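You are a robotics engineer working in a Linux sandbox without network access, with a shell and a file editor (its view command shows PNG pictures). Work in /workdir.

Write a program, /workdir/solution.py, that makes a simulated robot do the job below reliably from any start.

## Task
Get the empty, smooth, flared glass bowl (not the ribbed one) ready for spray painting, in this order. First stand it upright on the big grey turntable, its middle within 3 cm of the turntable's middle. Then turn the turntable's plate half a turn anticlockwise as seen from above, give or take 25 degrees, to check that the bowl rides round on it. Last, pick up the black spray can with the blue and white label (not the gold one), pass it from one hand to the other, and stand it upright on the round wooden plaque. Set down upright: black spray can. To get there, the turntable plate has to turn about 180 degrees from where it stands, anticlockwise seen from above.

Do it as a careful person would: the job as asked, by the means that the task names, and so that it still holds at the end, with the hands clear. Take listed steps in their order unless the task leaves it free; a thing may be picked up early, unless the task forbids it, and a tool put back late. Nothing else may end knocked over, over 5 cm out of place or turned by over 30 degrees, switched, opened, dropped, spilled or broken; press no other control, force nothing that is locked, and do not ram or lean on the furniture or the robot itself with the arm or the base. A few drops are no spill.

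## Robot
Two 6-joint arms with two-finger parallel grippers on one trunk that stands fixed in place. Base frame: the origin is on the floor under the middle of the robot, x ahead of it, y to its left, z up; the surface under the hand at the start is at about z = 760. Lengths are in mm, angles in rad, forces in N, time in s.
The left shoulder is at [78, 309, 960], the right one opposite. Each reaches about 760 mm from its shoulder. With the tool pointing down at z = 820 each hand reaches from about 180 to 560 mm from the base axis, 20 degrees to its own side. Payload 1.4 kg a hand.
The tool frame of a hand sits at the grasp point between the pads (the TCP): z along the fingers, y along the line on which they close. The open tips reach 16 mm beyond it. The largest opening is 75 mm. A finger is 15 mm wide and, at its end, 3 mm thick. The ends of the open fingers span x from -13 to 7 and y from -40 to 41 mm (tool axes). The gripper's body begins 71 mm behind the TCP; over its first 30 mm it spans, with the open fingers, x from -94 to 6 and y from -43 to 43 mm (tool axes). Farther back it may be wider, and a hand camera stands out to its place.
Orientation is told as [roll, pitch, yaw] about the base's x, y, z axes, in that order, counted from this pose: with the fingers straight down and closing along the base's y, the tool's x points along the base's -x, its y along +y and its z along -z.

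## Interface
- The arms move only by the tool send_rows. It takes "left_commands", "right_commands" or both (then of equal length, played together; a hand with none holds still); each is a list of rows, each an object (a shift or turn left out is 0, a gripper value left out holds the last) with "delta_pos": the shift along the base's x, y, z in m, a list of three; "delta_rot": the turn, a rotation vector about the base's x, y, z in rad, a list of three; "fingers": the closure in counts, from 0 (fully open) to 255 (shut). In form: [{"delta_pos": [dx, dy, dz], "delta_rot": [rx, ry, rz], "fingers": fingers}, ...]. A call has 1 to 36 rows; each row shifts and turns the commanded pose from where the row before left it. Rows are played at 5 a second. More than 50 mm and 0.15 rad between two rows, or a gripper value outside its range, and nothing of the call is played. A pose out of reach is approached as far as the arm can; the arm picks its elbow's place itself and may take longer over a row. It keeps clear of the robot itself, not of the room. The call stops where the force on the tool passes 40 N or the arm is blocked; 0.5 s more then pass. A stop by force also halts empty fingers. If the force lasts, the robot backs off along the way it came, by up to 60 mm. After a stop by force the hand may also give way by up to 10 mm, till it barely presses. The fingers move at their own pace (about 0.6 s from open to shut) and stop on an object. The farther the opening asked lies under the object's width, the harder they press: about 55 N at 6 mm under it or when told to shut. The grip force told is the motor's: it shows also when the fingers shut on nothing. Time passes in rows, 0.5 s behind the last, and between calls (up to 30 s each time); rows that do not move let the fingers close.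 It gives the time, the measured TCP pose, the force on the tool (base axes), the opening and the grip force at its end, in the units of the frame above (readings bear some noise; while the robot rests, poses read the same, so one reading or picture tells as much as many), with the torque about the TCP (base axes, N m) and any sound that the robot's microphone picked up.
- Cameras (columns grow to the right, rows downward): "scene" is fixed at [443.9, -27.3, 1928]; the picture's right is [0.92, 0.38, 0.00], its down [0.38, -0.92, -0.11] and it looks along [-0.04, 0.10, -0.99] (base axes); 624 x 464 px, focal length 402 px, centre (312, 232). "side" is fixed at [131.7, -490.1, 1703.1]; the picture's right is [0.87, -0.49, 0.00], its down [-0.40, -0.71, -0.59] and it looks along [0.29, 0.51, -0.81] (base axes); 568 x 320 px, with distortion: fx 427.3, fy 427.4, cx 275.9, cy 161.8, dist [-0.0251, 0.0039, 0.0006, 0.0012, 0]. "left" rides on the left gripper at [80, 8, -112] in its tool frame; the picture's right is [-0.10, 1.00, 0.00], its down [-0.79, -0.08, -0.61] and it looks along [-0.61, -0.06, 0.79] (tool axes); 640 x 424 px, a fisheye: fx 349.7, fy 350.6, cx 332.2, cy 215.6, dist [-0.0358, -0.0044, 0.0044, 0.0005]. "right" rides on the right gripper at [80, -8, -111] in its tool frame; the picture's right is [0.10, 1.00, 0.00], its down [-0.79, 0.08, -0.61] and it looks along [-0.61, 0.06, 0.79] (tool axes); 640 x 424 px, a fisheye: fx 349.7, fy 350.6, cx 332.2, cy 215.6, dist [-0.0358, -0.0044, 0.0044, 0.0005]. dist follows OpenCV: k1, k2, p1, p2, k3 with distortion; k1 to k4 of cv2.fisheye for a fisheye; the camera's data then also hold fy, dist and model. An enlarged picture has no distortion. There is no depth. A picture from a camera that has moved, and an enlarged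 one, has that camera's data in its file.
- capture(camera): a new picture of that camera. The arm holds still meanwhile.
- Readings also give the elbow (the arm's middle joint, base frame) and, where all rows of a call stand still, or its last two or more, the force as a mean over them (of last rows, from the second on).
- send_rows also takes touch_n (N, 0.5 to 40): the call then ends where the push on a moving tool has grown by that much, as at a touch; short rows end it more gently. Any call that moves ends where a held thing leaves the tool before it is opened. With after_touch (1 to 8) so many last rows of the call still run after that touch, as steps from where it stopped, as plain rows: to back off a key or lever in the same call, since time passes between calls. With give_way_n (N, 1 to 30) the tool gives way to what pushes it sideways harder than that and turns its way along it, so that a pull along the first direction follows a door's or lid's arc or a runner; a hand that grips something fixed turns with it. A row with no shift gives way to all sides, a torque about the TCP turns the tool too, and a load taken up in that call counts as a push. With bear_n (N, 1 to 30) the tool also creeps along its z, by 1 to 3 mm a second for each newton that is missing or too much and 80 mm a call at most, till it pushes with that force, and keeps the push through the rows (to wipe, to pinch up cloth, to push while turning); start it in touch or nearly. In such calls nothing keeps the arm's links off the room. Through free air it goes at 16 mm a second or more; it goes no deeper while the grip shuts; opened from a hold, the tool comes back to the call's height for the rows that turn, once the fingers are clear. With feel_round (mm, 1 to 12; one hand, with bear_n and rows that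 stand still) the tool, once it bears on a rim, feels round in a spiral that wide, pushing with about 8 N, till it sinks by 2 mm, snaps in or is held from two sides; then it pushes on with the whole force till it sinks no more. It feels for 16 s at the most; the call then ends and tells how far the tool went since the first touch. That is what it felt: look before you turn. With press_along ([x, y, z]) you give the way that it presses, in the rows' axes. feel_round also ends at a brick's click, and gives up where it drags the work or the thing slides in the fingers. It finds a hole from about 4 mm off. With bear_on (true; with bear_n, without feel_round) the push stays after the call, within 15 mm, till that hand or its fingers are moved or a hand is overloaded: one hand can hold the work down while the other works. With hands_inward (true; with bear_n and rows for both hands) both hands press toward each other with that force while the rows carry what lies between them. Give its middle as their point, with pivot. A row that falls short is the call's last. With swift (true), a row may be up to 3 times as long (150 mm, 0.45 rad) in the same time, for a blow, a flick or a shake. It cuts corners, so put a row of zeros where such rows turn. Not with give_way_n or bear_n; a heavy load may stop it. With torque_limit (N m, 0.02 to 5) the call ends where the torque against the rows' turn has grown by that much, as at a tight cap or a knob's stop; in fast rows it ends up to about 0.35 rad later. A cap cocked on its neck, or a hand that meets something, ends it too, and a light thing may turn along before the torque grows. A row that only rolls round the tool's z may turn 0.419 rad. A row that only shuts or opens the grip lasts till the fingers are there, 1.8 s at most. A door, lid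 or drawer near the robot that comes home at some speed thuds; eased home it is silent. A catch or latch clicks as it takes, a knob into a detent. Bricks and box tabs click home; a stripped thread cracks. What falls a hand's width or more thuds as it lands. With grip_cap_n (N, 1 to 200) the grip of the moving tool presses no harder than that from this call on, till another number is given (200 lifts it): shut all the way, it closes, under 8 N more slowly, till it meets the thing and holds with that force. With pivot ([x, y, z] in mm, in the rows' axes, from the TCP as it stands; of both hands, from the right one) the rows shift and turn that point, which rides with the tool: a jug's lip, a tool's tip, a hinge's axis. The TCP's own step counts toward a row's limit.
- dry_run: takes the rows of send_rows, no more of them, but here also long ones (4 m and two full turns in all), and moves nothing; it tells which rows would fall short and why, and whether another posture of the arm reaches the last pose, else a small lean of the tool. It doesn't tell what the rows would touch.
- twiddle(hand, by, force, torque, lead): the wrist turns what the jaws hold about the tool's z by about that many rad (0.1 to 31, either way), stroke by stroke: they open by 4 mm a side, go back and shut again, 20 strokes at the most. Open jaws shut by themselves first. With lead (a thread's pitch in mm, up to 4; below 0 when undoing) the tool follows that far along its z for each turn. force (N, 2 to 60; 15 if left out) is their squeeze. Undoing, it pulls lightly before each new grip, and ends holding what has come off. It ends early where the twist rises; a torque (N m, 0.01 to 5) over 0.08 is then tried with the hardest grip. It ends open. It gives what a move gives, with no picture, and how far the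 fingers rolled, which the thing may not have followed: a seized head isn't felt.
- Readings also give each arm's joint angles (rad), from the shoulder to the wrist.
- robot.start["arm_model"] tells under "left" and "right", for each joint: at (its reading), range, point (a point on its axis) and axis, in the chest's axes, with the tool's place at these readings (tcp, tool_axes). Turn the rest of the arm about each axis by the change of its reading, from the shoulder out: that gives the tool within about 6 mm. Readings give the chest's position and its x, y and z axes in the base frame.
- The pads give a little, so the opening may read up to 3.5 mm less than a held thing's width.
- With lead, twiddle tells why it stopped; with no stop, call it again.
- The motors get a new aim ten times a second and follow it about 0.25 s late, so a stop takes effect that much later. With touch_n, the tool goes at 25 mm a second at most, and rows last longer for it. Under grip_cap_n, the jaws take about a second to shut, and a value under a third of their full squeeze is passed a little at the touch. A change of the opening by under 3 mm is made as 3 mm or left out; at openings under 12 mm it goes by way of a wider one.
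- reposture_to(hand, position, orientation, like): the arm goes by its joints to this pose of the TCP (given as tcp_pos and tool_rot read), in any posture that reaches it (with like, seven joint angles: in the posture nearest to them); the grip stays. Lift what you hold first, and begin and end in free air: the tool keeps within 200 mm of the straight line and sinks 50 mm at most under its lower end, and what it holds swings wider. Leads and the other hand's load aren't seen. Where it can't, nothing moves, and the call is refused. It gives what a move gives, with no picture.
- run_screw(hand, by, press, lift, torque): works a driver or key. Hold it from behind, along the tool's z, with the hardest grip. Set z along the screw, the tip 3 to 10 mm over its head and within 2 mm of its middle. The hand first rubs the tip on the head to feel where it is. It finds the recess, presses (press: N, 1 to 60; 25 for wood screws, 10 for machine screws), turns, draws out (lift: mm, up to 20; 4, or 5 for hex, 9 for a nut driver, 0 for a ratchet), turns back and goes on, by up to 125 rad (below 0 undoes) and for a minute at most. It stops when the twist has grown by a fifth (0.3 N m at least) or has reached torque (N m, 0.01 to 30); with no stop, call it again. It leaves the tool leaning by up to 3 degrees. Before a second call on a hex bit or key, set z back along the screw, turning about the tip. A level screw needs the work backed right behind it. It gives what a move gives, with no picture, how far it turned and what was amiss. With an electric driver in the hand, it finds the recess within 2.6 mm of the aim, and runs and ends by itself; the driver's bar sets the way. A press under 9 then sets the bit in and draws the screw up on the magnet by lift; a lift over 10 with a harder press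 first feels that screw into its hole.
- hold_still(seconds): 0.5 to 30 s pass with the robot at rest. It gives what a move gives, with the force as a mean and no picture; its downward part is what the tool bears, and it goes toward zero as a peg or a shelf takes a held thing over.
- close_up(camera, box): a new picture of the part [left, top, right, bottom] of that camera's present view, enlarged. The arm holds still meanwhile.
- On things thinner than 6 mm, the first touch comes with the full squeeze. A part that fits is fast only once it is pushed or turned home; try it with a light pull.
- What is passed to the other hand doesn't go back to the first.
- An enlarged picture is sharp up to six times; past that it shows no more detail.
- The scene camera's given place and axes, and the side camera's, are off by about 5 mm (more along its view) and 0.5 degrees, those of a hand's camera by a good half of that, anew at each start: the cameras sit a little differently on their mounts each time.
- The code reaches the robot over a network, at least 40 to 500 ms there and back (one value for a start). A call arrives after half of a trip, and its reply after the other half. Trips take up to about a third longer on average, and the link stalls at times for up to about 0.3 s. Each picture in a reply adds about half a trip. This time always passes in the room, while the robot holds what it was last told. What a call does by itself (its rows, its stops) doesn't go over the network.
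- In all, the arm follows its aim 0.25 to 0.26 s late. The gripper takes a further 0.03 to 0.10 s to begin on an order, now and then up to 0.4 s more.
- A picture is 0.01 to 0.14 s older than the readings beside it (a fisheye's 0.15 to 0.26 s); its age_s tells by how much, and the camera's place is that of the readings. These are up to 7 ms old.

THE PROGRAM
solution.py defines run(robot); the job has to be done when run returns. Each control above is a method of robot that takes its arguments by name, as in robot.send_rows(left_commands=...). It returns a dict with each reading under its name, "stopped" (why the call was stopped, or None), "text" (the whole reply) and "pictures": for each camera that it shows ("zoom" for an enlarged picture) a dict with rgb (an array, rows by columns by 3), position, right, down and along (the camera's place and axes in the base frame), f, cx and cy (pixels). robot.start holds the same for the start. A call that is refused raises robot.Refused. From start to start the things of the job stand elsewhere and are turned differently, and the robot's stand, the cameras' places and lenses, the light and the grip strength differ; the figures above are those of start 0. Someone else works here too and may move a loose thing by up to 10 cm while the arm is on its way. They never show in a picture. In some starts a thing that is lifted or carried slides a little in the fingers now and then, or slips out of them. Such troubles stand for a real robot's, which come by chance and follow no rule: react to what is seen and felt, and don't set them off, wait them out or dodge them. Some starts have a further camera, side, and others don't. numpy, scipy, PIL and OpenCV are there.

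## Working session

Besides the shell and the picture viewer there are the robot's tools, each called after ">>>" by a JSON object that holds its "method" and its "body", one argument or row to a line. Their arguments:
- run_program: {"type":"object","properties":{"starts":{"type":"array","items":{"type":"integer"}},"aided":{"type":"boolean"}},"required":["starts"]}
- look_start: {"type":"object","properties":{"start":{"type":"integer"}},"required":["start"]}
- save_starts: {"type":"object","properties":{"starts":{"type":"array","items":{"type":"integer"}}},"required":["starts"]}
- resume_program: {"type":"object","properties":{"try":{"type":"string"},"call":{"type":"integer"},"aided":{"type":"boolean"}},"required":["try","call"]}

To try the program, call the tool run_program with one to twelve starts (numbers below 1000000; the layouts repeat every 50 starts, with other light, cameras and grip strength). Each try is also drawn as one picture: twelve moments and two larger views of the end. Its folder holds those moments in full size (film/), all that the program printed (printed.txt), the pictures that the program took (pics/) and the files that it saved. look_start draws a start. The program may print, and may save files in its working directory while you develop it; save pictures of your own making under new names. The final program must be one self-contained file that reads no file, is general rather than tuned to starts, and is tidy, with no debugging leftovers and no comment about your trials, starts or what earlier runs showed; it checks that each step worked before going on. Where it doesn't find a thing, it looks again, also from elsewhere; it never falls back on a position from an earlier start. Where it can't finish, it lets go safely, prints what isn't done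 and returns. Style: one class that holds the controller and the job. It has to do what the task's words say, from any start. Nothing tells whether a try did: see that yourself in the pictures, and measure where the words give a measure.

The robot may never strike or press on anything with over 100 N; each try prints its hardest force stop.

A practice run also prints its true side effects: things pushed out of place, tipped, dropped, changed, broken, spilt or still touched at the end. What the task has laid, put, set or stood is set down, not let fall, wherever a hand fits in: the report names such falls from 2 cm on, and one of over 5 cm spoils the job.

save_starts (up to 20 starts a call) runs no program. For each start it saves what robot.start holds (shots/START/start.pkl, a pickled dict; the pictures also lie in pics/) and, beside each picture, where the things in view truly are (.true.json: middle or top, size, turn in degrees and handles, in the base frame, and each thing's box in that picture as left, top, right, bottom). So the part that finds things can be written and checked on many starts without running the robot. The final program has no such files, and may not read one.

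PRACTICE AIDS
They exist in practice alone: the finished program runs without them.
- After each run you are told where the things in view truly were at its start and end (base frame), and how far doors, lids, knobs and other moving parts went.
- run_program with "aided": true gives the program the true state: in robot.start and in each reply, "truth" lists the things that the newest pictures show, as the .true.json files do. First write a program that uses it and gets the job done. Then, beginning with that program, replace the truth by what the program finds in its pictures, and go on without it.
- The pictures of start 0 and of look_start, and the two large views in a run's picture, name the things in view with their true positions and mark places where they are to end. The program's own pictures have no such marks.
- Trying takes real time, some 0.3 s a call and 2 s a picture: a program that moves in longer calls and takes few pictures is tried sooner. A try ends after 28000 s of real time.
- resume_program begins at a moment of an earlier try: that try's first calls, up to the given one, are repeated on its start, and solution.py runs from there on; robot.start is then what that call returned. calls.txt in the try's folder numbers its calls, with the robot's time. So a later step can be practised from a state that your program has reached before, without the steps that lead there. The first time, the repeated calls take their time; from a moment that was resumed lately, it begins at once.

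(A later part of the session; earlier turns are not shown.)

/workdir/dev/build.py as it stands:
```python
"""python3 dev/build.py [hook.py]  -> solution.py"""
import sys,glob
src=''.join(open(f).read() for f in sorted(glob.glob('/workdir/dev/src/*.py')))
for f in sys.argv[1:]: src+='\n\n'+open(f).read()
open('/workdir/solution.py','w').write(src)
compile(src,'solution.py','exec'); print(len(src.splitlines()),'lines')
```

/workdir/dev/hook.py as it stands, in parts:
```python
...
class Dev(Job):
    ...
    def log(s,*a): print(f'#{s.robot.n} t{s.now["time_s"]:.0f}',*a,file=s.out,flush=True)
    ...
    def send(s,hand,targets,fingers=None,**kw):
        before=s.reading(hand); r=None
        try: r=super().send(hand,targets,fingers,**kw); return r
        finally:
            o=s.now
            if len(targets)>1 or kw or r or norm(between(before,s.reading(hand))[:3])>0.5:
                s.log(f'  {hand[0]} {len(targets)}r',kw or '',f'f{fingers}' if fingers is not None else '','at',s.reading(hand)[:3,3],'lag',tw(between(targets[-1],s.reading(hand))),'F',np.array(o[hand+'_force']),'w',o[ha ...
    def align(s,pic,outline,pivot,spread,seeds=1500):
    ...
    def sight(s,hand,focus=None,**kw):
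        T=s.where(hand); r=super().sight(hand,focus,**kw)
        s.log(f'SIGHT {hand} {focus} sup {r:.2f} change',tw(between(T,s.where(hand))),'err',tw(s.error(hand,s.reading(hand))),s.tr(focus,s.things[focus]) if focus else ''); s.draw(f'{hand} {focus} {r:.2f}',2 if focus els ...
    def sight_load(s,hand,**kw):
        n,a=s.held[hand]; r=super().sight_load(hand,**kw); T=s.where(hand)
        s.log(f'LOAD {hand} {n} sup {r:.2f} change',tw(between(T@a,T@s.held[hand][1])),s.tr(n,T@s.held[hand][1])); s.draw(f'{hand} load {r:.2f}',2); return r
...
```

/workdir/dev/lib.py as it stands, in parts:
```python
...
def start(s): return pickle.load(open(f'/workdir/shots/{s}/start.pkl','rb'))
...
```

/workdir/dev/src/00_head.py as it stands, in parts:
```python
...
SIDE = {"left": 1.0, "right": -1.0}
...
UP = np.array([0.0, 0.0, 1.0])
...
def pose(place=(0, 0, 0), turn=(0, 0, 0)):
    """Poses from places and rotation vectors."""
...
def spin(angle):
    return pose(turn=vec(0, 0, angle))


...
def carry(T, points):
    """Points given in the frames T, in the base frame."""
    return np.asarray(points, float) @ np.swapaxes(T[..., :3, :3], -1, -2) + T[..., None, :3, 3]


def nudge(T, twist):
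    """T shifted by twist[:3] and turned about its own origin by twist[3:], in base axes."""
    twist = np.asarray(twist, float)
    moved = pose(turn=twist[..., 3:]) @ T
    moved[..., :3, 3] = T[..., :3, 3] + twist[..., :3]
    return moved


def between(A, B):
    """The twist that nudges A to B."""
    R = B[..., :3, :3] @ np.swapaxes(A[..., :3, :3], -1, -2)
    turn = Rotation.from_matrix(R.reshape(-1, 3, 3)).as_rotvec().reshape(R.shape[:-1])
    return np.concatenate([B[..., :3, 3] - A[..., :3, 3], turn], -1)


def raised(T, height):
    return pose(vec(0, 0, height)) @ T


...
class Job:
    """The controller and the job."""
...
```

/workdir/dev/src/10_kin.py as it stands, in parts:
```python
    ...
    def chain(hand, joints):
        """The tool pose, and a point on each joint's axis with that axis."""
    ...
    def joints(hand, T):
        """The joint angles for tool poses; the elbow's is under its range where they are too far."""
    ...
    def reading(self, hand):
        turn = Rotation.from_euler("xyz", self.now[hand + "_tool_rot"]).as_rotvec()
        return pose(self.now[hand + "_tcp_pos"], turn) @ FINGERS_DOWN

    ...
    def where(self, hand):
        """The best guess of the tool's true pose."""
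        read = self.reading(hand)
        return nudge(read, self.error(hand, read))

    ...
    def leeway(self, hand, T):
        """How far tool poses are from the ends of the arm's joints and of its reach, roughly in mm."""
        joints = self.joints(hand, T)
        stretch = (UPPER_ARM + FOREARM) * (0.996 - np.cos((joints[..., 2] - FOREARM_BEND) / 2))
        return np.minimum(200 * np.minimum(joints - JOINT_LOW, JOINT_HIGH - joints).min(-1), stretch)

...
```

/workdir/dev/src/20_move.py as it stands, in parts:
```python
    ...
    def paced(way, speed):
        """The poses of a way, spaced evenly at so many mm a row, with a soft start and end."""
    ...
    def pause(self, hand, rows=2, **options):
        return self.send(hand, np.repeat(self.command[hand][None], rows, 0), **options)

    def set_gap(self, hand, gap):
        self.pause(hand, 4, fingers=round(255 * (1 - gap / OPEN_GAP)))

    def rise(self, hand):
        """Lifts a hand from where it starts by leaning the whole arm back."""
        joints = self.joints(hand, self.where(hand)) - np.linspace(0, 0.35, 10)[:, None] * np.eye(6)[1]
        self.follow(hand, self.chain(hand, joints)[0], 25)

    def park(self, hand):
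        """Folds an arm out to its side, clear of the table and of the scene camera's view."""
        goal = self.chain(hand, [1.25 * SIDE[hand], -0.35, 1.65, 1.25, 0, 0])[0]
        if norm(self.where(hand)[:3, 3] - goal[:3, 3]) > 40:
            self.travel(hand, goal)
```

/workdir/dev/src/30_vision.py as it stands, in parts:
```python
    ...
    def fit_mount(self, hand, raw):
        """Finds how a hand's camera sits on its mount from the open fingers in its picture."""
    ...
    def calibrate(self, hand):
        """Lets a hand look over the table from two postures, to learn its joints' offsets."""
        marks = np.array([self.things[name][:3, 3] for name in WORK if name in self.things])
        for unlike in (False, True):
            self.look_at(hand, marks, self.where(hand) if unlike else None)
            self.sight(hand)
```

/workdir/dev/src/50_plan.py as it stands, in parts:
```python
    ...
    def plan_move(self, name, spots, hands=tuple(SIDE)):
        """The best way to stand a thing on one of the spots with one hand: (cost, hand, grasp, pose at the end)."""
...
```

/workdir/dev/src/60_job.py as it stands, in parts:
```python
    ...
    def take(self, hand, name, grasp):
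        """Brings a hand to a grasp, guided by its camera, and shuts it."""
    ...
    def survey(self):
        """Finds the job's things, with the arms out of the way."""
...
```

```bash
cd /workdir; cut -c1-260 runs/008_start2/log.txt
```

```text
#1 t3   l 9r   at [ 268.9  171.1 1077.5] lag [ 0.8 -0.2 -3.2] [0.1 0.6 0.2] F [ 0.4 -0.7 -0.5] w 75.0 0.0  {"left joints allow a turn about the tool's z of": [2.793, -1.571]}
#2 t5   r 9r   at [ 243.1  -93.7 1089.2] lag [ 1.7  0.6 -2.3] [-0.5  0.3 -0.1] F [2.6 1.6 1.7] w 75.0 0.1  {"right joints allow a turn about the tool's z of": [1.222, -2.967]}
#2 t5 SURVEY
#3 t10   l 17r   at [ 136.2  534.7 1106.7] lag [-1.6  0.5 -0.7] [-0.4  0.2  0.1] F [ 2.3 -0.1  0.2] w 75.0 0.0  {"left joints allow a turn about the tool's z of": [2.269, -2.269]}
#4 t15   r 21r   at [ 138.4 -533.4 1106.1] lag [ 0.6  0.8 -1.3] [0.1 0.2 0.2] F [ 1.6 -1.7  2.5] w 75.0 0.1  {"right joints allow a turn about the tool's z of": [2.269, -2.269]}
#6 t15 INSPECT plate sup 0.96 at [ 576.9 -140.   786. ] | vs true [-1.1  2.  -0. ] tilt 0.0/None z0
#7 t15 INSPECT plaque sup 0.78 at [393.   70.9 760. ] | vs true [-2.   1.9  0. ] tilt 0.0/0 z760.0
#8 t15 INSPECT bowl sup 0.84 at [610.6 129.5 760. ] | vs true [-2.4  2.5  0. ] tilt 0.0/0 z760.0
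#9 t15 INSPECT can sup 0.74 at [408.5 218.6 760. ] | vs true [-2.5  0.5  0.5] tilt 0.0/0 z760.0 dyaw -0
#10 t15 TURN 0.0 true 0.0
#10 t15 CALIBRATE left
#11 t26   l 22r   at [290.1  95.6 949.2] lag [-1.4  0.2  2. ] [-0.3  0.1 -0.4] F [0.1 1.4 1.3] w 75.0 0.0  {"left joints allow a turn about the tool's z of": [3.142, -1.047]}
#12 t27   l 1r   at [289.9  95.3 948.6] lag [-1.6 -0.1  1.4] [-0.3  0.2 -0.4] F [1.1 0.3 1.4] w 75.0 0.0  {"left joints allow a turn about the tool's z of": [3.142, -1.047]}
#13 t27 SIGHT left None sup 0.67 change [-4.5 -0.2 -0.2] [-2.2  0.9  0.3] err [-4.3  0.1  0.4] [-2.2  0.8  0.3] 
#14 t32   l 16r   at [ 426.9  301.1 1073.2] lag [-1.2 -0.9  0.9] [ 0.1 -0.4  0.5] F [-5.7 -0.7 -3.4] w 75.0 0.0  {"left joints allow a turn about the tool's z of": [1.047, -3.142]}
#16 t34 SIGHT left None sup 0.67 change [-2.5 -0.7  1.9] [-0.  -0.4  0.6] err [-5.1 -2.   1.3] [-2.  -0.7  1.3] 
#17 t40   l 23r   at [ 136.2  536.8 1107.8] lag [0.8 0.4 0.6] [-0.   0.4 -0.5] F [1.6 1.6 2.5] w 75.0 0.0  {"left joints allow a turn about the tool's z of": [2.094, -2.269]}
#17 t40 CALIBRATE right
#18 t46   r 23r   at [ 418.4  -42.4 1035.3] lag [-0.6 -1.5  2.1] [-0.3 -0.8 -0.2] F [0.8 0.  1.5] w 75.0 0.1  {"right joints allow a turn about the tool's z of": [0.349, -3.84]}
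#20 t47 SIGHT right None sup 0.74 change [ 0.3  3.3 -9. ] [-2.9  1.9 -0.4] err [ 0.4  3.2 -9. ] [-2.9  1.9 -0.4] 
#21 t55   r 32r   at [ 329.5   27.5 1024.9] lag [ 0.3 -0.8 -7.7] [-0.8  0.9 -0.1] F [ 0.2 -0.8 -1.5] w 75.0 0.1  {"right joints allow a turn about the tool's z of": [2.793, -1.396]}
#23 t56 SIGHT right None sup 0.72 change [-1.9 -1.9 -4.6] [-0.4 -0.3  0.1] err [ 0.2 -4.2 -7.7] [-2.6 -0.8 -1.3] 
#24 t63   r 28r   at [ 144.3 -540.3 1115.6] lag [ 1.7 -1.7  1.3] [-0.2  0.1  0.2] F [-0.2 -0.3  1.3] w 75.0 0.0  {"right joints allow a turn about the tool's z of": [2.269, -2.094]}
#24 t63 PLACE_BOWL
#24 t63 TAKE right bowl [-61.5 -50.2  81. ]z[ 4.4  4.4 -7.9]
#25 t65   r 4r  f65 at [ 144.2 -539.6 1115.1] lag [ 1.6 -1.   0.8] [-0.2  0.2  0.2] F [ 0.7 -1.9  2.2] w 56.0 0.1  {"right joints allow a turn about the tool's z of": [2.269, -2.094]}
#26 t72   r 29r   at [516.2  46.4 915.9] lag [-0.5 -1.9  3.5] [-0.2 -0.5 -0.1] F [2.2 1.1 0.2] w 56.0 0.0  {"right joints allow a turn about the tool's z of": [0.698, -3.491]}
#28 t73 SIGHT right bowl sup 0.74 change [ 1.5 -0.5  2.9] [-0.2  0.4 -0.1] err [ 1.2 -2.1 -9.1] [-2.3  1.6 -1.8] | vs true [-2.4  2.5  0. ] tilt 0.0/0 z760.0
#29 t75   r 2r   at [517.7  49.9 914.5] lag [ 2.1 -0.8  8.6] [-0.1 -0.7 -0.4] F [ 1.4 -0.6  1.6] w 56.0 0.1  {"right joints allow a turn about the tool's z of": [0.698, -3.491]}
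#30 t76   r 1r   at [514.7  48.8 907.4] lag [ 1.5 -0.7  6.8] [ 0.  -0.4 -0.4] F [0.6 0.5 1.2] w 56.0 0.1  {"right joints allow a turn about the tool's z of": [0.698, -3.491]}
#31 t79   r 7r   at [525.2  59.6 882.8] lag [-1.8 -3.   3.9] [-0.   0.1 -0.3] F [-5.  -2.4  0.3] w 56.0 0.1  {"right joints allow a turn about the tool's z of": [0.698, -3.491]}
#33 t80 SIGHT right bowl sup 0.72 change [1.  0.4 0.6] [-0.6  1.3 -0.1] err [ 1.9 -2.  -8.7] [-2.9  2.9 -1.8] | vs true [-2.4  2.5  0. ] tilt 0.0/0 z760.0
#34 t82   r 2r   at [530.7  64.  887.1] lag [ 1.5 -0.5  5.7] [ 0.2 -0.3 -0.2] F [2.9 1.1 1.8] w 56.0 0.1  {"right joints allow a turn about the tool's z of": [0.698, -3.491]}
#35 t83   r 1r   at [525.3  60.6 876.6] lag [-0.5 -1.5 -3.1] [-0.1  0.3 -0. ] F [-5.3 -2.3 -0.8] w 56.0 0.0  {"right joints allow a turn about the tool's z of": [0.698, -3.491]}
#36 t85   r 2r   at [526.9  61.5 880.7] lag [-1.  -1.7 -7.7] [-0.4  0.8  0.1] F [-0.2  0.  -1.7] w 56.0 0.2  {"right joints allow a turn about the tool's z of": [0.698, -3.491]}
#37 t88   r 9r   at [547.2  81.6 862.3] lag [-0.8 -1.4  4.2] [ 0.1 -0.2  0.2] F [-5.6 -4.6  0.5] w 56.0 0.0  {"right joints allow a turn about the tool's z of": [0.524, -3.491]}
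#38 t89   r 2r   at [547.7  81.5 851.1] lag [-0.2 -1.2  4.9] [ 0.2 -0.2  0.2] F [-6.  -3.9  1. ] w 56.0 0.1  {"right joints allow a turn about the tool's z of": [0.524, -3.491]}
#40 t90 SIGHT right bowl sup 0.83 change [-1.3 -0.9  0.5] [ 0.3 -1.   0. ] err [ 0.7 -2.9 -9. ] [-2.6  2.  -1.9] | vs true [-2.4  2.5  0. ] tilt 0.0/0 z760.0
#41 t93   r 4r  f255 at [547.   80.8 849.2] lag [-0.9 -1.9  3. ] [-0.2  0.2  0.2] F [-4.8 -3.3  0.9] w 4.5 49.5  {"right joints allow a turn about the tool's z of": [0.524, -3.491]}
#41 t93 LIFT right
#42 t95   r 8r   at [544.2  78.6 851.5] lag [ -3.5  -4.  -18.8] [-1.3  1.6 -0. ] F [-5.9 -3.7 -2.3] w 4.5 50.3  {"right joints allow a turn about the tool's z of": [0.524, -3.491]}
#43 t98   r 8r   at [541.4  75.9 854.8] lag [ -8.9  -8.7 -37.3] [-3.2  3.8 -0.4] F [ 4.8  2.6 -4.5] w 4.5 50.3  {"right joints allow a turn about the tool's z of": [0.524, -3.491]}
#44 t100   r 7r   at [539.4  74.4 858. ] lag [-16.3 -14.9 -52.6] [-5.7  6.6 -0.7] F [ 2.5  2.1 -5.6] w 4.5 49.7  {"right joints allow a turn about the tool's z of": [0.524, -3.491]}
#46 t101 LOAD right bowl sup 0.72 change [ 7.8  9.  -1.7] [ 2.8 -2.9 -0.4] | vs true [4.8 8.7 0.2] tilt 0.4/2 z758.0
#47 t104   r 7r   at [544.7  77.  883. ] lag [-14.9 -14.2 -50.2] [-5.1  6.1 -0.7] F [-3.9 -2.9 -6.6] w 4.5 49.9  {"right joints allow a turn about the tool's z of": [0.524, -3.491]}
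#47 t104 BRING right [ 576.9 -140.   786. ]z[ 0.  0. 10.]
#48 t110   r 22r   at [ 504.8 -199.6  883.1] lag [ -8.4  -1.  -22.3] [-1.8  3.6 -0.5] F [ 0.9  1.7 -4.6] w 4.5 50.6  {"right joints allow a turn about the tool's z of": [1.047, -2.967]}
#48 t110 SET_DOWN right [ 576.9 -140.   786. ]z[ 0.  0. 10.] plate
#50 t111 SIGHT right plate sup 0.72 change [-0.9  7.3  3.6] [ 0.2 -0.6  0.3] err [-4.5  7.8 -4.8] [-1.6  2.1 -1.1] | vs true [-1.1  5.  -0. ] tilt 0.0/None z0
#52 t113 LOAD right bowl sup 0.75 change [ -6.9 -12.7   7.4] [-3.3  0.  -2.3] | vs true [-4.3  4.1  4. ] tilt 5.1/5 z779.0
#53 t116   r 8r   at [ 515.6 -201.5  884.4] lag [-14.4  -6.  -21. ] [-3.1  4.5 -0.7] F [-3.7  1.3 -2.9] w 4.5 49.9  {"right joints allow a turn about the tool's z of": [1.047, -2.967]}
#54 t118   r 2r   at [ 520.8 -198.2  881.1] lag [-15.1  -7.7 -23.2] [-3.5  5.1 -1.4] F [-5.1  0.4 -3.3] w 4.5 49.7  {"right joints allow a turn about the tool's z of": [1.047, -2.967]}
#55 t120   r 10r {'bear_n': 4, 'press_along': [0, 0, -1]}  at [ 532.1 -195.7  870.9] lag [ -3.8  -5.2 -33.4] [-2.4  1.8 -0.9] F [ 0.4 -0.4  0.2] w 4.5 49.8  {"right joints allow a turn about the tool's z of": [1.047, -2.967]}
#55 t120 BACK_OFF right
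#56 t123   r 4r  f65 at [ 536.1 -190.9  877.1] lag [  0.2  -0.4 -27.2] [-0.3  0.  -0.1] F [ 1.7 -0.1  0.8] w 55.4 0.1  {"right joints allow a turn about the tool's z of": [1.047, -2.967]}
#57 t126   r 13r   at [ 504.5 -225.9  929.5] lag [  2.7   1.9 -30.9] [-0.2  0.4 -0.1] F [ 3.  -0.2 -0.8] w 55.4 0.0  {"right joints allow a turn about the tool's z of": [1.222, -2.967]}
#57 t126 SURVEY
#58 t131   r 21r   at [ 141.1 -549.5 1087.9] lag [  0.8  -1.9 -27.5] [ 0.  -0.1  0.3] F [-0.6  1.6 -3.7] w 55.4 0.1  {"right joints allow a turn about the tool's z of": [2.269, -2.094]}
#60 t131 INSPECT plaque sup 0.79 at [393.   70.8 760. ] | vs true [-2.   1.8  0. ] tilt 0.0/0 z760.0
#61 t131 INSPECT bowl sup 0.85 at [ 595.2 -138.6  786. ] | vs true [-0.8  2.4 -0. ] tilt 0.0/0 z786.0
#62 t131 INSPECT can sup 0.73 at [408.5 218.6 760. ] | vs true [-2.5  0.6  0.5] tilt 0.0/0 z760.0 dyaw -0
#62 t131 TURN_PLATE
#63 t131 TURN 0.9 true 0.4
#64 t138   r 4r  f255 at [ 140.5 -548.3 1088.5] lag [  0.2  -0.7 -26.9] [-0.  -0.2  0.3] F [ 0.8 -0.7  0. ] w 0.0 36.4  {"right joints allow a turn about the tool's z of": [2.269, -2.094]}
#66 t150   r 37r   at [474.5 -92.6 807.5] lag [  0.2   1.6 -23.7] [-0.1 -0.6  0.4] F [-4.6 -4.   0.4] w 0.0 37.1  {"right joints allow a turn about the tool's z of": [1.92, -2.094]}
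#68 t152 SIGHT right plate sup 0.64 change [ 0.5  5.5 -1.4] [ 0.  -0.9 -0.3] err [-0.9  3.5  0.7] [-2.7 -0.6 -0.8] | vs true [-1.1  5.  -0. ] tilt 0.0/None z0
#69 t154   r 1r   at [474.6 -98.9 804.4] lag [  0.7   2.2 -26.7] [-0.  -0.5  0.1] F [ 2.7  3.4 -0.2] w 0.0 36.8  {"right joints allow a turn about the tool's z of": [2.094, -2.094]}
#70 t155   r 1r   at [474.4 -99.4 804.7] lag [  0.9   2.3 -29.6] [-0.1 -0.3 -0.2] F [ 2.7  4.1 -0.4] w 0.0 36.5  {"right joints allow a turn about the tool's z of": [2.094, -2.094]}
#71 t156   r 1r   at [ 472.3 -101.2  803.3] lag [ -1.    0.5 -33.8] [-0.5  0.3 -0.1] F [ 5.5  5.5 -1.5] w 0.0 35.9  {"right joints allow a turn about the tool's z of": [2.094, -2.094]}
#72 t159   r 10r {'bear_n': 4, 'press_along': [0, 0, -1]}  at [ 473.2 -101.5  798.5] lag [ -0.1   0.2 -38.6] [-0.9 -0.1  0.3] F [1.  2.2 4.1] w 0.0 36.5  {"right joints allow a turn about the tool's z of": [2.094, -2.094]}
#74 t170   r 50r {'bear_n': 5, 'press_along': [0, 0, -1]}  at [ 567.6 -224.4  802.3] lag [ 38.2  19.2 -44.2] [  2.  -12.    3.1] F [0.1 2.3 6.4] w 0.0 37.3  {"right joints allow a turn about the tool's z of": [4.014, 0.0]}
#74 t170 BACK_OFF right
#75 t173   r 8r   at [ 550.  -233.   804.7] lag [ 20.7  10.7 -77.2] [ 1.  -5.8  1.9] F [3.2 1.  0.5] w 0.0 36.3  {"right joints allow a turn about the tool's z of": [4.014, 0.0]}
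#76 t173 TURN 95.7 true 97.6
#77 t175   r 4r  f255 at [ 549.9 -233.2  804.7] lag [ 20.6  10.5 -77.2] [ 1.  -5.8  1.8] F [2.1 1.7 0.9] w 0.0 36.9  {"right joints allow a turn about the tool's z of": [4.014, 0.0]}
#78 t185   r 35r   at [542.5 -76.3 802.6] lag [ 68.5  23.3 -30.1] [  8.2 -20.1  -4.9] F [0.  0.9 1.1] w 0.0 0.0 stopped in row 35 (right hand): the force on the tool passed its limit at 84 N (the readings are from after the stop); the commanded pose is now the
#78 t185 Traceback (most recent call last):
  File "solution.py", line 1260, in run
    try: j.run()
         ~~~~~^^
  File "solution.py", line 1187, in run
    self.turn_plate()
    ~~~~~~~~~~~~~~~^^
  File "solution.py", line 1254, in f
    s.log(name.upper(),*[x if isinstance(x,str) else (f'{x[:3,3]}z{x[:3,2]*10}' if getattr(x,'shape',0)==(4,4) else '') for x in a]); return getattr(Job,name)(s,*a,**k)
                                                                                                                                             ~~~~~~~~~~~~~~~~~^^^^^^^^^^
  File "solution.py", line 1142, in turn_plate
    self.travel(hand, raised(way[0], 35))
    ~~~~~~~~~~~^^^^^^^^^^^^^^^^^^^^^^^^^^
  File "solution.py", line 433, in travel
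    self.follow(hand, way, speed)
    ~~~~~~~~~~~^^^^^^^^^^^^^^^^^^
  File "solution.py", line 429, in follow
    raise Setback(f"the {hand} arm was stopped: {stopped}")
<run_path>.Setback: the right arm was stopped: stopped in row 35 (right hand): the force on the tool passed its limit at 84 N (the readings are from after the stop); the commanded pose is now the measured one
```

View /workdir/runs/008_start2/film.png

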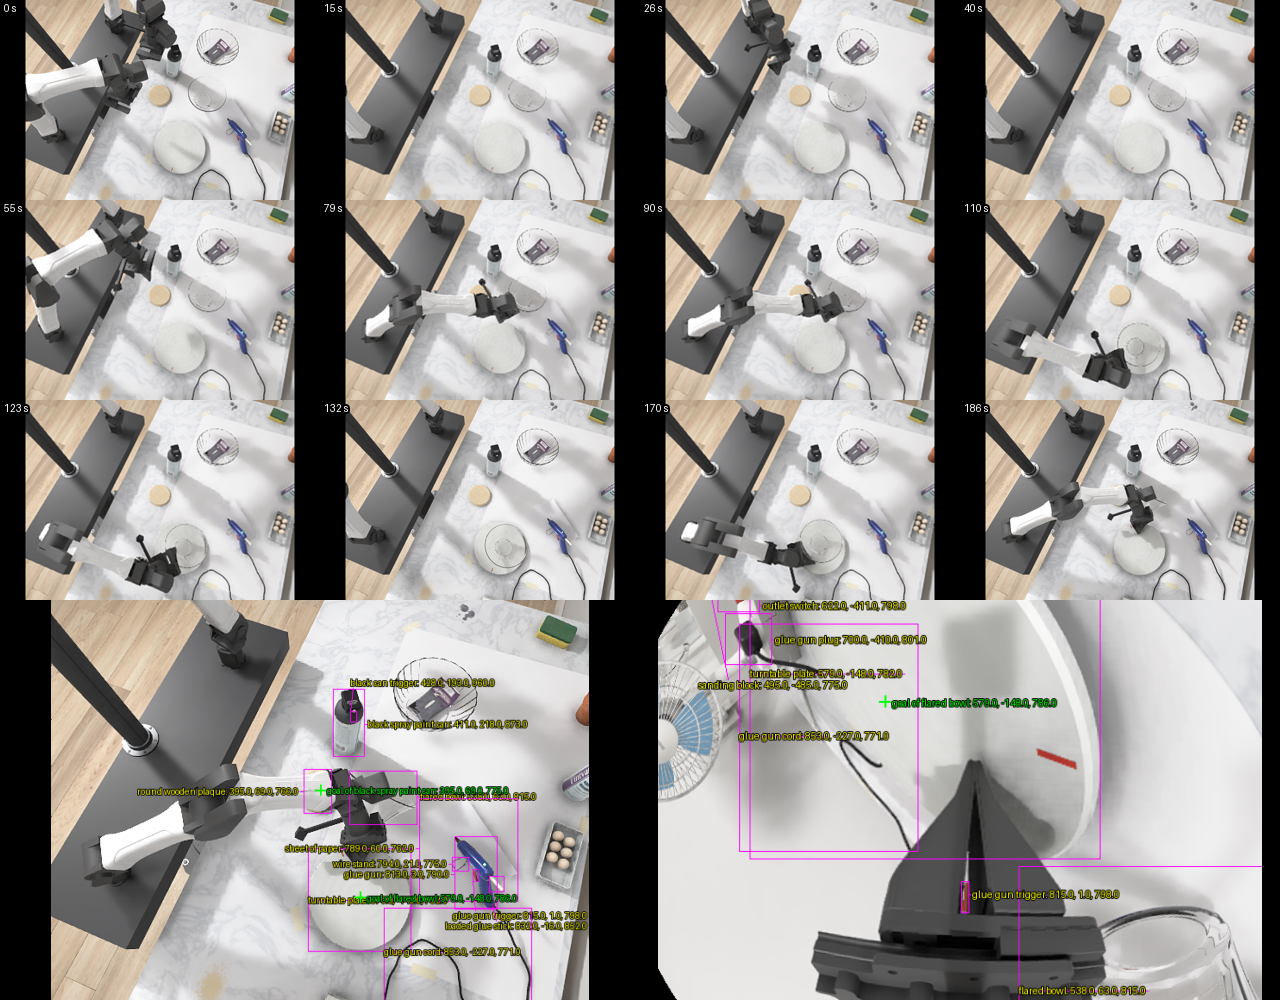

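```bash
cd /workdir; sed -n '53,57p' runs/008_start2/calls.txt | cut -c1-400; cat > dev/h_probe.py <<'E'
class Probe(Dev):
    def send(s,hand,targets,fingers=None,**kw):
        r=super().send(hand,targets,fingers,**kw)
        s.rec.append((s.tag,hand,targets[-1],s.reading(hand),np.array(s.now[hand+'_force']),np.array(s.now[hand+'_moment']),np.array(s.now[hand+'_joint angles'])))
        return r
    def wiggle(s,hand,n,lo,hi):
        for k in range(n):
            q=s.joints(hand,s.command[hand]); big=k%3==0
            t=s.rng.uniform(lo,hi) if big else q+s.rng.normal(size=6)*0.03
            s.send(hand,s.paced(s.chain(hand,np.linspace(q,t,30))[0],25 if big else 6))
    def run(s):
        s.rec=[]; s.tag='free'
        for hand in SIDE: s.fit_mount(hand,s.robot.start['pictures'][hand]); s.rise(hand)
        s.survey(); cost,hand,grasp,spot=s.plan_move('bowl',s.things['plate'][None])
        s.calibrate(hand); s.park(hand)
        s.wiggle(hand,24,[-0.2,-0.2,0.9,0.0,-0.6,-1.2],[0.3,0.5,1.3,0.7,0.6,1.2])
        s.take(hand,'bowl',grasp); s.tag='lift'
        for k in range(8): s.send(hand,raised(s.command[hand],np.array([7.,14]))); 
        s.sight_load(hand); s.tag='load'; T0=s.command[hand]; C=s.where(hand)@s.held[hand][1]
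        for k in range(24):
            if k%3==0:
                for _ in range(500):
                    P=pose([s.rng.uniform(480,640),s.rng.uniform(-300,100),s.rng.uniform(890,960)])@spin(s.rng.uniform(-0.8,0.3))@pose(-C[:3,3])@s.where(hand)
                    P=pose([s.rng.uniform(480,640),s.rng.uniform(-300,100),s.rng.uniform(900,960)])@spin(s.rng.uniform(-0.8,0.3))@pose(-C[:3,3])@pose(-(T0[:3,3]-C[:3,3])*0)@T0
                    P=raised(P,-60)
                    if s.leeway(hand,P)>25: break
                t=between(s.command[hand],P); s.send(hand,s.paced(nudge(s.command[hand],np.linspace(0,1,20)[:,None]*t),16)); s.sight_load(hand); s.sight(hand)
            else:
                q=s.joints(hand,s.command[hand]); s.send(hand,s.paced(s.chain(hand,np.linspace(q,q+s.rng.normal(size=6)*0.025,10))[0],6))
        t=between(s.command[hand],T0); s.send(hand,s.paced(nudge(s.command[hand],np.linspace(0,1,20)[:,None]*t),16))
        s.tag='down'
        for k in range(14): s.send(hand,raised(s.command[hand],-np.array([5.,10])))
        s.sight_load(hand)
        s.tag='bear'; s.pause(hand,6,bear_n=4,press_along=[0,0,-1]); s.log(s.now['text'])
        s.set_gap(hand,56)
        pickle.dump(s.rec,open('rec.pkl','wb'))
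def run(robot):
    j=Probe(robot)
    try: j.run()
    except Exception: j.log(traceback.format_exc()); print(traceback.format_exc()[-600:]); pickle.dump(j.rec,open('rec.pkl','wb'))
E
sed -i "s/if not k.startswith(('left_','right_','chest'))/if not k.startswith(('left_','right_','chest','left joints','right joints'))/" dev/hook.py
python3 dev/build.py dev/hook.py dev/h_probe.py
```

```text
53 116.1 s send_rows
54 117.5 s send_rows
55 120.4 s send_rows
56 122.6 s send_rows
57 126.0 s send_rows
1304 lines
```

>>> {"method": "run_program", "body": {
  "starts": [2,29],
  "aided": true
}}

```text
start 2: the program ran to its end; ended at 291 s after 143 calls; force stops 0; side effects: none; picture: runs/009_start2/film.png
truly, at the start (base frame, mm): flared bowl middle [613.0, 127.0, 807.0], turned -82.0 degrees; turntable top [578.0, -142.0, 786.0], turned -90.0 degrees; turntable plate middle [578.0, -142.0, 782.0], turned to 0.0 degrees (shut 0.0, open 360.0); black spray paint can middle [411.0, 218.0, 873.0], turned 124.0 degrees; round wooden plaque middle [395.0, 69.0, 766.0], turned -3.0 degrees; black can trigger middle [428.0, 193.0, 960.0], turned to -0.0 degrees (shut 0.0, open 17.0); ribbed bowl middle [588.0, 402.0, 804.0], turned -90.0 degrees
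truly, at the end (base frame, mm): flared bowl middle [622.0, 138.0, 807.0], turned -82.0 degrees; turntable top [578.0, -142.0, 786.0], turned -90.0 degrees; turntable plate middle [578.0, -142.0, 782.0], turned to 0.0 degrees (shut 0.0, open 360.0); black spray paint can middle [411.0, 218.0, 873.0], turned 124.0 degrees; round wooden plaque middle [395.0, 69.0, 766.0], turned -3.0 degrees; black can trigger middle [428.0, 193.0, 960.0], turned to -0.0 degrees (shut 0.0, open 17.0); sheet of paper middle [789.0, 60.0, 762.0], its own corners [[752.0, 181.0, 775.0], [661.0, 78.0, 760.0], [823.0, -65.0, 760.0], [913.0, 38.0, 777.0]], 100% lying open; wire stand middle [794.0, 21.0, 775.0], turned to -0.0 degrees (shut 0.0, open 60.0); glue gun trigger middle [815.0, 1.0, 798.0], turned to -0.0 degrees (shut 0.0, open 18.0); glue gun middle [813.0, 3.0, 790.0], turned -45.0 degrees; loaded glue stick middle [832.0, -16.0, 852.0], slid to 30.0 (shut 0.0, open 100.0); ribbed bowl middle [588.0, 402.0, 804.0], turned -90.0 degrees; bag of wooden balls middle [596.0, 422.0, 776.0], its own corners [[530.0, 380.0, 774.0], [593.0, 345.0, 770.0], [657.0, 453.0, 802.0], [593.0, 489.0, 805.0]], 86% lying open; large wooden ball middle [983.0, 107.0, 776.0], turned 2.0 degrees; large wooden ball middle [985.0, 136.0, 776.0], turned 136.0 degrees; glue gun cord middle [853.0, -227.0, 771.0]
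truly, parts that move: turntable plate turns from 0 (shut) to 360 (open) degrees: 0 at the start, 0 to 0 on the way, 0 at the end; black can trigger turns from 0 (shut) to 17 (open) degrees: -0 at the start, -0 to -0 on the way, -0 at the end; outlet switch turns from -14 (shut) to 14 (open) degrees: 14 at the start, 14 to 14 on the way, 14 at the end; desk fan vanes turns from 0 (shut) to 180 (open) degrees: 0 at the start, 0 to 0 on the way, 0 at the end; desk fan speed dial turns from 0 (shut) to 120 (open) degrees: 0 at the start, 0 to 0 on the way, 0 at the end; loaded glue stick slides from 0 (shut) to 100 (open) mm: 30 at the start, 30 to 30 on the way, 30 at the end; wire stand turns from 0 (shut) to 60 (open) degrees: -0 at the start, -0 to -0 on the way, -0 at the end; glue gun trigger turns from 0 (shut) to 18 (open) degrees: -0 at the start, -0 to -0 on the way, -0 at the end

start 29: the program ran to its end; ended at 108 s after 45 calls; force stops 0; side effects: none; picture: runs/009_start29/film.png
truly, at the start (base frame, mm): flared bowl middle [522.0, 124.0, 807.0], turned -91.0 degrees; turntable top [578.0, -192.0, 786.0], turned -90.0 degrees; turntable plate middle [578.0, -192.0, 782.0], turned to 0.0 degrees (shut 0.0, open 360.0); black spray paint can middle [327.0, 182.0, 873.0], turned 101.0 degrees; round wooden plaque middle [333.0, -11.0, 766.0], turned 45.0 degrees; black can trigger middle [333.0, 152.0, 960.0], turned to -0.0 degrees (shut 0.0, open 17.0); ribbed bowl middle [588.0, 352.0, 804.0], turned -90.0 degrees; bag of wooden balls middle [596.0, 373.0, 776.0], its own corners [[530.0, 330.0, 774.0], [593.0, 295.0, 770.0], [657.0, 403.0, 802.0], [593.0, 439.0, 805.0]], 86% lying open
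truly, at the end (base frame, mm): flared bowl middle [554.0, 60.0, 807.0], turned -90.0 degrees; turntable top [578.0, -192.0, 786.0], turned -90.0 degrees; turntable plate middle [578.0, -192.0, 782.0], turned to 0.0 degrees (shut 0.0, open 360.0); black spray paint can middle [327.0, 182.0, 873.0], turned 101.0 degrees; round wooden plaque middle [333.0, -11.0, 766.0], turned 45.0 degrees; black can trigger middle [333.0, 152.0, 960.0], turned to -0.0 degrees (shut 0.0, open 17.0); sheet of paper middle [789.0, 10.0, 762.0], its own corners [[752.0, 132.0, 775.0], [661.0, 28.0, 760.0], [823.0, -115.0, 760.0], [913.0, -12.0, 777.0]], 100% lying open; wire stand middle [794.0, -29.0, 775.0], turned to -0.0 degrees (shut 0.0, open 60.0); ribbed bowl middle [588.0, 352.0, 804.0], turned -90.0 degrees; glue gun trigger middle [815.0, -49.0, 798.0], turned to -0.0 degrees (shut 0.0, open 18.0); glue gun middle [813.0, -47.0, 790.0], turned -45.0 degrees; loaded glue stick middle [832.0, -66.0, 852.0], slid to 30.0 (shut 0.0, open 100.0); bag of wooden balls middle [596.0, 373.0, 776.0], its own corners [[530.0, 330.0, 774.0], [593.0, 295.0, 770.0], [657.0, 403.0, 802.0], [593.0, 439.0, 805.0]], 86% lying open
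truly, parts that move: turntable plate turns from 0 (shut) to 360 (open) degrees: 0 at the start, 0 to 0 on the way, 0 at the end; black can trigger turns from 0 (shut) to 17 (open) degrees: -0 at the start, -0 to -0 on the way, -0 at the end; outlet switch turns from -14 (shut) to 14 (open) degrees: 14 at the start, 14 to 14 on the way, 14 at the end; loaded glue stick slides from 0 (shut) to 100 (open) mm: 30 at the start, 30 to 30 on the way, 30 at the end; desk fan vanes turns from 0 (shut) to 180 (open) degrees: 0 at the start, 0 to 0 on the way, 0 at the end; glue gun trigger turns from 0 (shut) to 18 (open) degrees: -0 at the start, -0 to -0 on the way, -0 at the end; wire stand turns from 0 (shut) to 60 (open) degrees: -0 at the start, -0 to -0 on the way, -0 at the end
, in f
    s.log(name.upper(),*[x if isinstance(x,str) else (f'{x[:3,3]}z{x[:3,2]*10}' if getattr(x,'shape',0)==(4,4) else '') for x in a]); return getattr(Job,name)(s,*a,**k)
                                                                                                                                             ~~~~~~~~~~~~~~~~~^^^^^^^^^^
  File "solution.py", line 1048, in take
    self.confirm(hand, name)
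    ~~~~~~~~~~~~^^^^^^^^^^^^
  File "solution.py", line 1037, in confirm
    raise Setback(f"the {name} is not where it was seen")
<run_path>.Setback: the bowl is not where it was seen
```

```bash
cd /workdir; grep -v '   [lr] ' runs/009_start29/log.txt | cut -c1-200 | sed -n '6,16p'; echo; sed -n '/TAKE/,$p' runs/009_start2/log.txt | grep -E 'LOAD|SIGHT' | cut -c1-200;  tail -32 runs/009_start2/log.txt | cut -c1-250
cat > dev/t19.py <<'E'
import sys,glob,pickle,numpy as np,time
exec(''.join(open(f).read() for f in sorted(glob.glob('/workdir/dev/src/[0-5]*.py'))))
np.set_printoptions(precision=1,suppress=True,linewidth=200)
rec=pickle.load(open(sys.argv[1],'rb')); prev=None
for tag,h,C,R,F,M,qa in rec:
    if h!='right': continue
    qc,q=Job.joints(h,C),Job.joints(h,R); T,P,A=Job.chain(h,q)
    com=carry(T,[(-8,0,0)])[0]+0*UP
    d=''.join('+' if x>0.002 else '-' if x<-0.002 else '0' for x in (q-prev if prev is not None else q*0)); prev=q
    print(tag,d,np.round(1000*(qc-q)),'q',q.round(1),'F',F)
E
python3 dev/t19.py runs/009_start2/rec.pkl | grep -E '^(free|lift|down|bear)' | cut -c1-60 | awk 'NR%1==0' | paste - - | column -t | cut -c1-170
```

```text
#9 t13 CALIBRATE right
#12 t22 SIGHT right None sup 0.68 change [ 1.5  7.4 -1.7] [-1.9  2.8  0.4] err [ 1.5  7.3 -1.8] [-1.9  2.8  0.3] 
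#15 t27 SIGHT right None sup 0.65 change [ 2.  -9.2 -3.9] [-0.  -0.7 -0.3] err [ 5.6 -7.3 -4.7] [-3.  -0.5  0.3] 
#40 t100 TAKE right bowl [-46.4 -64.4  81. ]z[ 3.1  5.3 -7.9]
#45 t108 SIGHT right bowl sup 0.09 change [-0.4  0.6 -0. ] [-0.1 -0.1  0.1] err [  2.2   0.6 -10.8] [-2.5  1.5 -0.5] | vs true [-32.   70.7   0. ] tilt 0.0/0 z760.0
#45 t108 Traceback (most recent call last):
  File "solution.py", line 1303, in run
    try: j.run()
         ~~~~~^^
  File "solution.py", line 1281, in run
    s.take(hand,'bowl',grasp); s.tag='lift'

#45 t126 SIGHT right bowl sup 0.72 change [-1.2 -1.   3.2] [-0.2  0.1 -0. ] err [ 1.4 -2.2 -8.9] [-2.4  1.7 -1.8] | vs true [-2.4  2.5  0. ] tilt 0.0/0 z760.0
#50 t133 SIGHT right bowl sup 0.71 change [0.9 0.6 1.3] [-0.1  0.4  0. ] err [ 1.5 -2.3 -9. ] [-2.5  2.1 -1.9] | vs true [-2.4  2.5  0. ] tilt 0.0/0 z760.0
#57 t142 SIGHT right bowl sup 0.82 change [-0.1 -0.9  0.4] [-0.1 -0.3 -0. ] err [ 1.2 -3.5 -9. ] [-2.6  1.9 -1.9] | vs true [-2.4  2.5  0. ] tilt 0.0/0 z760.0
#68 t157 LOAD right bowl sup 0.71 change [ 5.5  4.9 -0.5] [ 1.6 -2.1 -1.6] | vs true [2.3 5.6 1.1] tilt 5.1/7 z795.0
#71 t163 LOAD right bowl sup 0.79 change [ 1.3  2.7 -3.8] [ 0.8  0.7 -1.8] | vs true [ 8.3  6.  -3.9] tilt 4.7/6 z848.0
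#73 t165 SIGHT right None sup 0.57 change [-1.8  2.3 -2.8] [ 0.1  0.4 -0. ] err [ 0.2  1.1 -9.3] [-2.3  2.1 -1.6] 
#78 t174 LOAD right bowl sup 0.84 change [-4.6 -4.1  3.7] [-1.7  0.4 -1.6] | vs true [ 2.3  3.1 -3.9] tilt 5.6/5 z903.0
#80 t176 SIGHT right None sup 0.64 change [-0.6  0.7  1.8] [ 0.3 -0.1  0.1] err [-0.9  2.4 -6.5] [-1.7  2.4 -1.5] 
#85 t186 LOAD right bowl sup 0.77 change [-1.5 -0.3  0.7] [ 0.   0.3 -1.9] | vs true [-1.6  3.9 -2.7] tilt 5.3/5 z899.0
#87 t188 SIGHT right None sup 0.76 change [-2.1  2.   3.7] [-0.1 -1.   0.2] err [-4.   4.9 -2.2] [-1.6  2.  -1.1] 
#92 t199 LOAD right bowl sup 0.80 change [ 1.2  0.6 -1. ] [-0.2 -0.2 -1.4] | vs true [0.6 4.6 0.7] tilt 4.9/6 z868.0
#94 t201 SIGHT right None sup 0.86 change [-0.8  0.9 -2.2] [-0.2 -0.1  0.1] err [ 0.  -0.8 -9.6] [-2.7  1.6 -1.5] 
#99 t214 LOAD right bowl sup 0.73 change [ 0.   0.4 -0.1] [ 0.  -0.1 -1.8] | vs true [ 1.5  2.3 -3. ] tilt 5.3/5 z858.0
#101 t216 SIGHT right None sup 0.50 change [-1.   1.9  1.2] [ 0.2 -0.3  0.1] err [-2.5  2.6 -6. ] [-1.7  1.8 -1.3] 
#106 t227 LOAD right bowl sup 0.86 change [ 0.3 -0.5  0.4] [-0.4 -0.3 -1.6] | vs true [ 3.   1.7 -0.3] tilt 5.0/5 z905.0
#108 t229 SIGHT right None sup 0.80 change [-0.6  1.5 -2.9] [0.  0.2 0.2] err [  1.   -1.6 -11.9] [-2.6  1.1 -1.3] 
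#113 t241 LOAD right bowl sup 0.83 change [-1.8 -0.9  0.8] [-0.3  0.2 -2. ] | vs true [-0.6  2.8  0.4] tilt 5.0/6 z881.0
#115 t243 SIGHT right None sup 0.74 change [ 1.1  0.4 -0.4] [0.1 0.  0. ] err [-1.5  3.  -6.4] [-1.8  2.1 -1.4] 
#120 t252 LOAD right bowl sup 0.83 change [ 0.5  0.4 -0.4] [-0.  -0.  -1.6] | vs true [-0.7  5.2 -0.2] tilt 5.5/6 z900.0
#122 t254 SIGHT right None sup 0.56 change [-0.6 -0.4  2. ] [-0.  -0.4 -0. ] err [-3.6  4.3 -3.2] [-1.1  2.1 -1.2] 
#141 t286 LOAD right bowl sup 0.84 change [0.1 1.1 0.3] [ 0.5 -0.2 -0.9] | vs true [-1.1  4.6 -2.8] tilt 4.6/5 z753.0
#133 t277   r 2r   at [534.6  72.7 859.4] lag [-11.6 -10.5 -17.3] [-3.6  3.4 -0.7] F [-3.7 -1.5 -0.2] w 4.5 49.5  
#134 t278   r 2r   at [538.3  75.2 856.3] lag [ -7.9  -8.  -10.4] [-2.9  2.4 -0.6] F [ 0.1 -0.9  0.9] w 4.5 49.7  
#135 t279   r 2r   at [542.   77.9 853.2] lag [-4.2 -5.3 -3.5] [-2.   1.4 -0.5] F [-1.8 -2.4  0.4] w 4.5 50.3  
#136 t281   r 2r   at [544.2  80.8 850.6] lag [-2.  -2.4  3.9] [-1.1  0.4 -0.4] F [-0.8 -0.8  2.6] w 4.5 49.5  
#137 t282   r 2r   at [546.1  82.8 849.7] lag [-0.1 -0.4 13. ] [-0.4 -0.2 -0.2] F [ 2.2 -0.3  5.3] w 4.5 50.3  
#138 t283   r 2r   at [549.6  86.  847.9] lag [ 3.4  2.8 21.2] [ 0.6 -1.3 -0.2] F [-2.8 -1.9  6. ] w 4.5 49.7  
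#139 t284   r 2r   at [553.3  88.8 846.4] lag [ 7.1  5.6 29.7] [ 1.8 -2.5  0. ] F [2.9 0.6 6.3] w 4.5 49.9  
#141 t286 LOAD right bowl sup 0.84 change [0.1 1.1 0.3] [ 0.5 -0.2 -0.9] | vs true [-1.1  4.6 -2.8] tilt 4.6/5 z753.0
#142 t289   r 6r {'bear_n': 4, 'press_along': [0, 0, -1]}  at [553.   89.  846.4] lag [ 6.8  5.8 29.7] [ 1.7 -2.5  0.1] F [-1.1 -2.2  6.3] w 4.5 49.8  
#142 t289 time_s: 288.6
left_tcp_pos: [136.2, 534.7, 1107.1]
left_tool_rot: [0.0, -0.585, 1.251]
left_force: [0.3, -0.7, 0.5]
left_mean force: [-0.13, 0.15, 0.05]
left_moment: [-0.03, -0.01, -0.03]
left_grip_width: 75.0
left_gripper_force: 0.1
left_joint angles: [-1.258, -0.346, 0.0, 1.646, 1.257, 1.567, -0.005]
left_elbow: [38.9, 234.0, 1208.0]
right_tcp_pos: [553.0, 89.0, 846.4]
right_tool_rot: [0.764, 0.003, -0.752]
right_force: [-1.1, -2.2, 6.3]
right_mean force: [-1.65, -1.56, 4.79]
right_moment: [-0.24, 0.08, -0.03]
right_grip_width: 4.5
right_gripper_force: 49.8
right_joint angles: [0.552, 0.97, 0.0, 1.199, 0.225, 1.384, 1.379]
right_elbow: [263.0, -175.0, 1109.0]
right joints allow a turn about the tool's z of: [0.524, -3.491]
chest position: [-0.2, -0.1, 960.1]
chest axes: [[1.0, 0.0, 0.0001], [0.0, 1.0, 0.0001], [-0.0001, -0.0001, 1.0]]
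#143 t291   r 4r  f65 at [554.2  88.9 848.5] lag [ 8.   5.7 31.8] [ 2.1 -2.8  0. ] F [ 3.6  2.4 -0.2] w 55.7 0.1 right hand out of reach, approached as far as the arm can {'right hand out of reach, approached as far as the arm can': "row 1 (row 1: thbash: column: command not found
```

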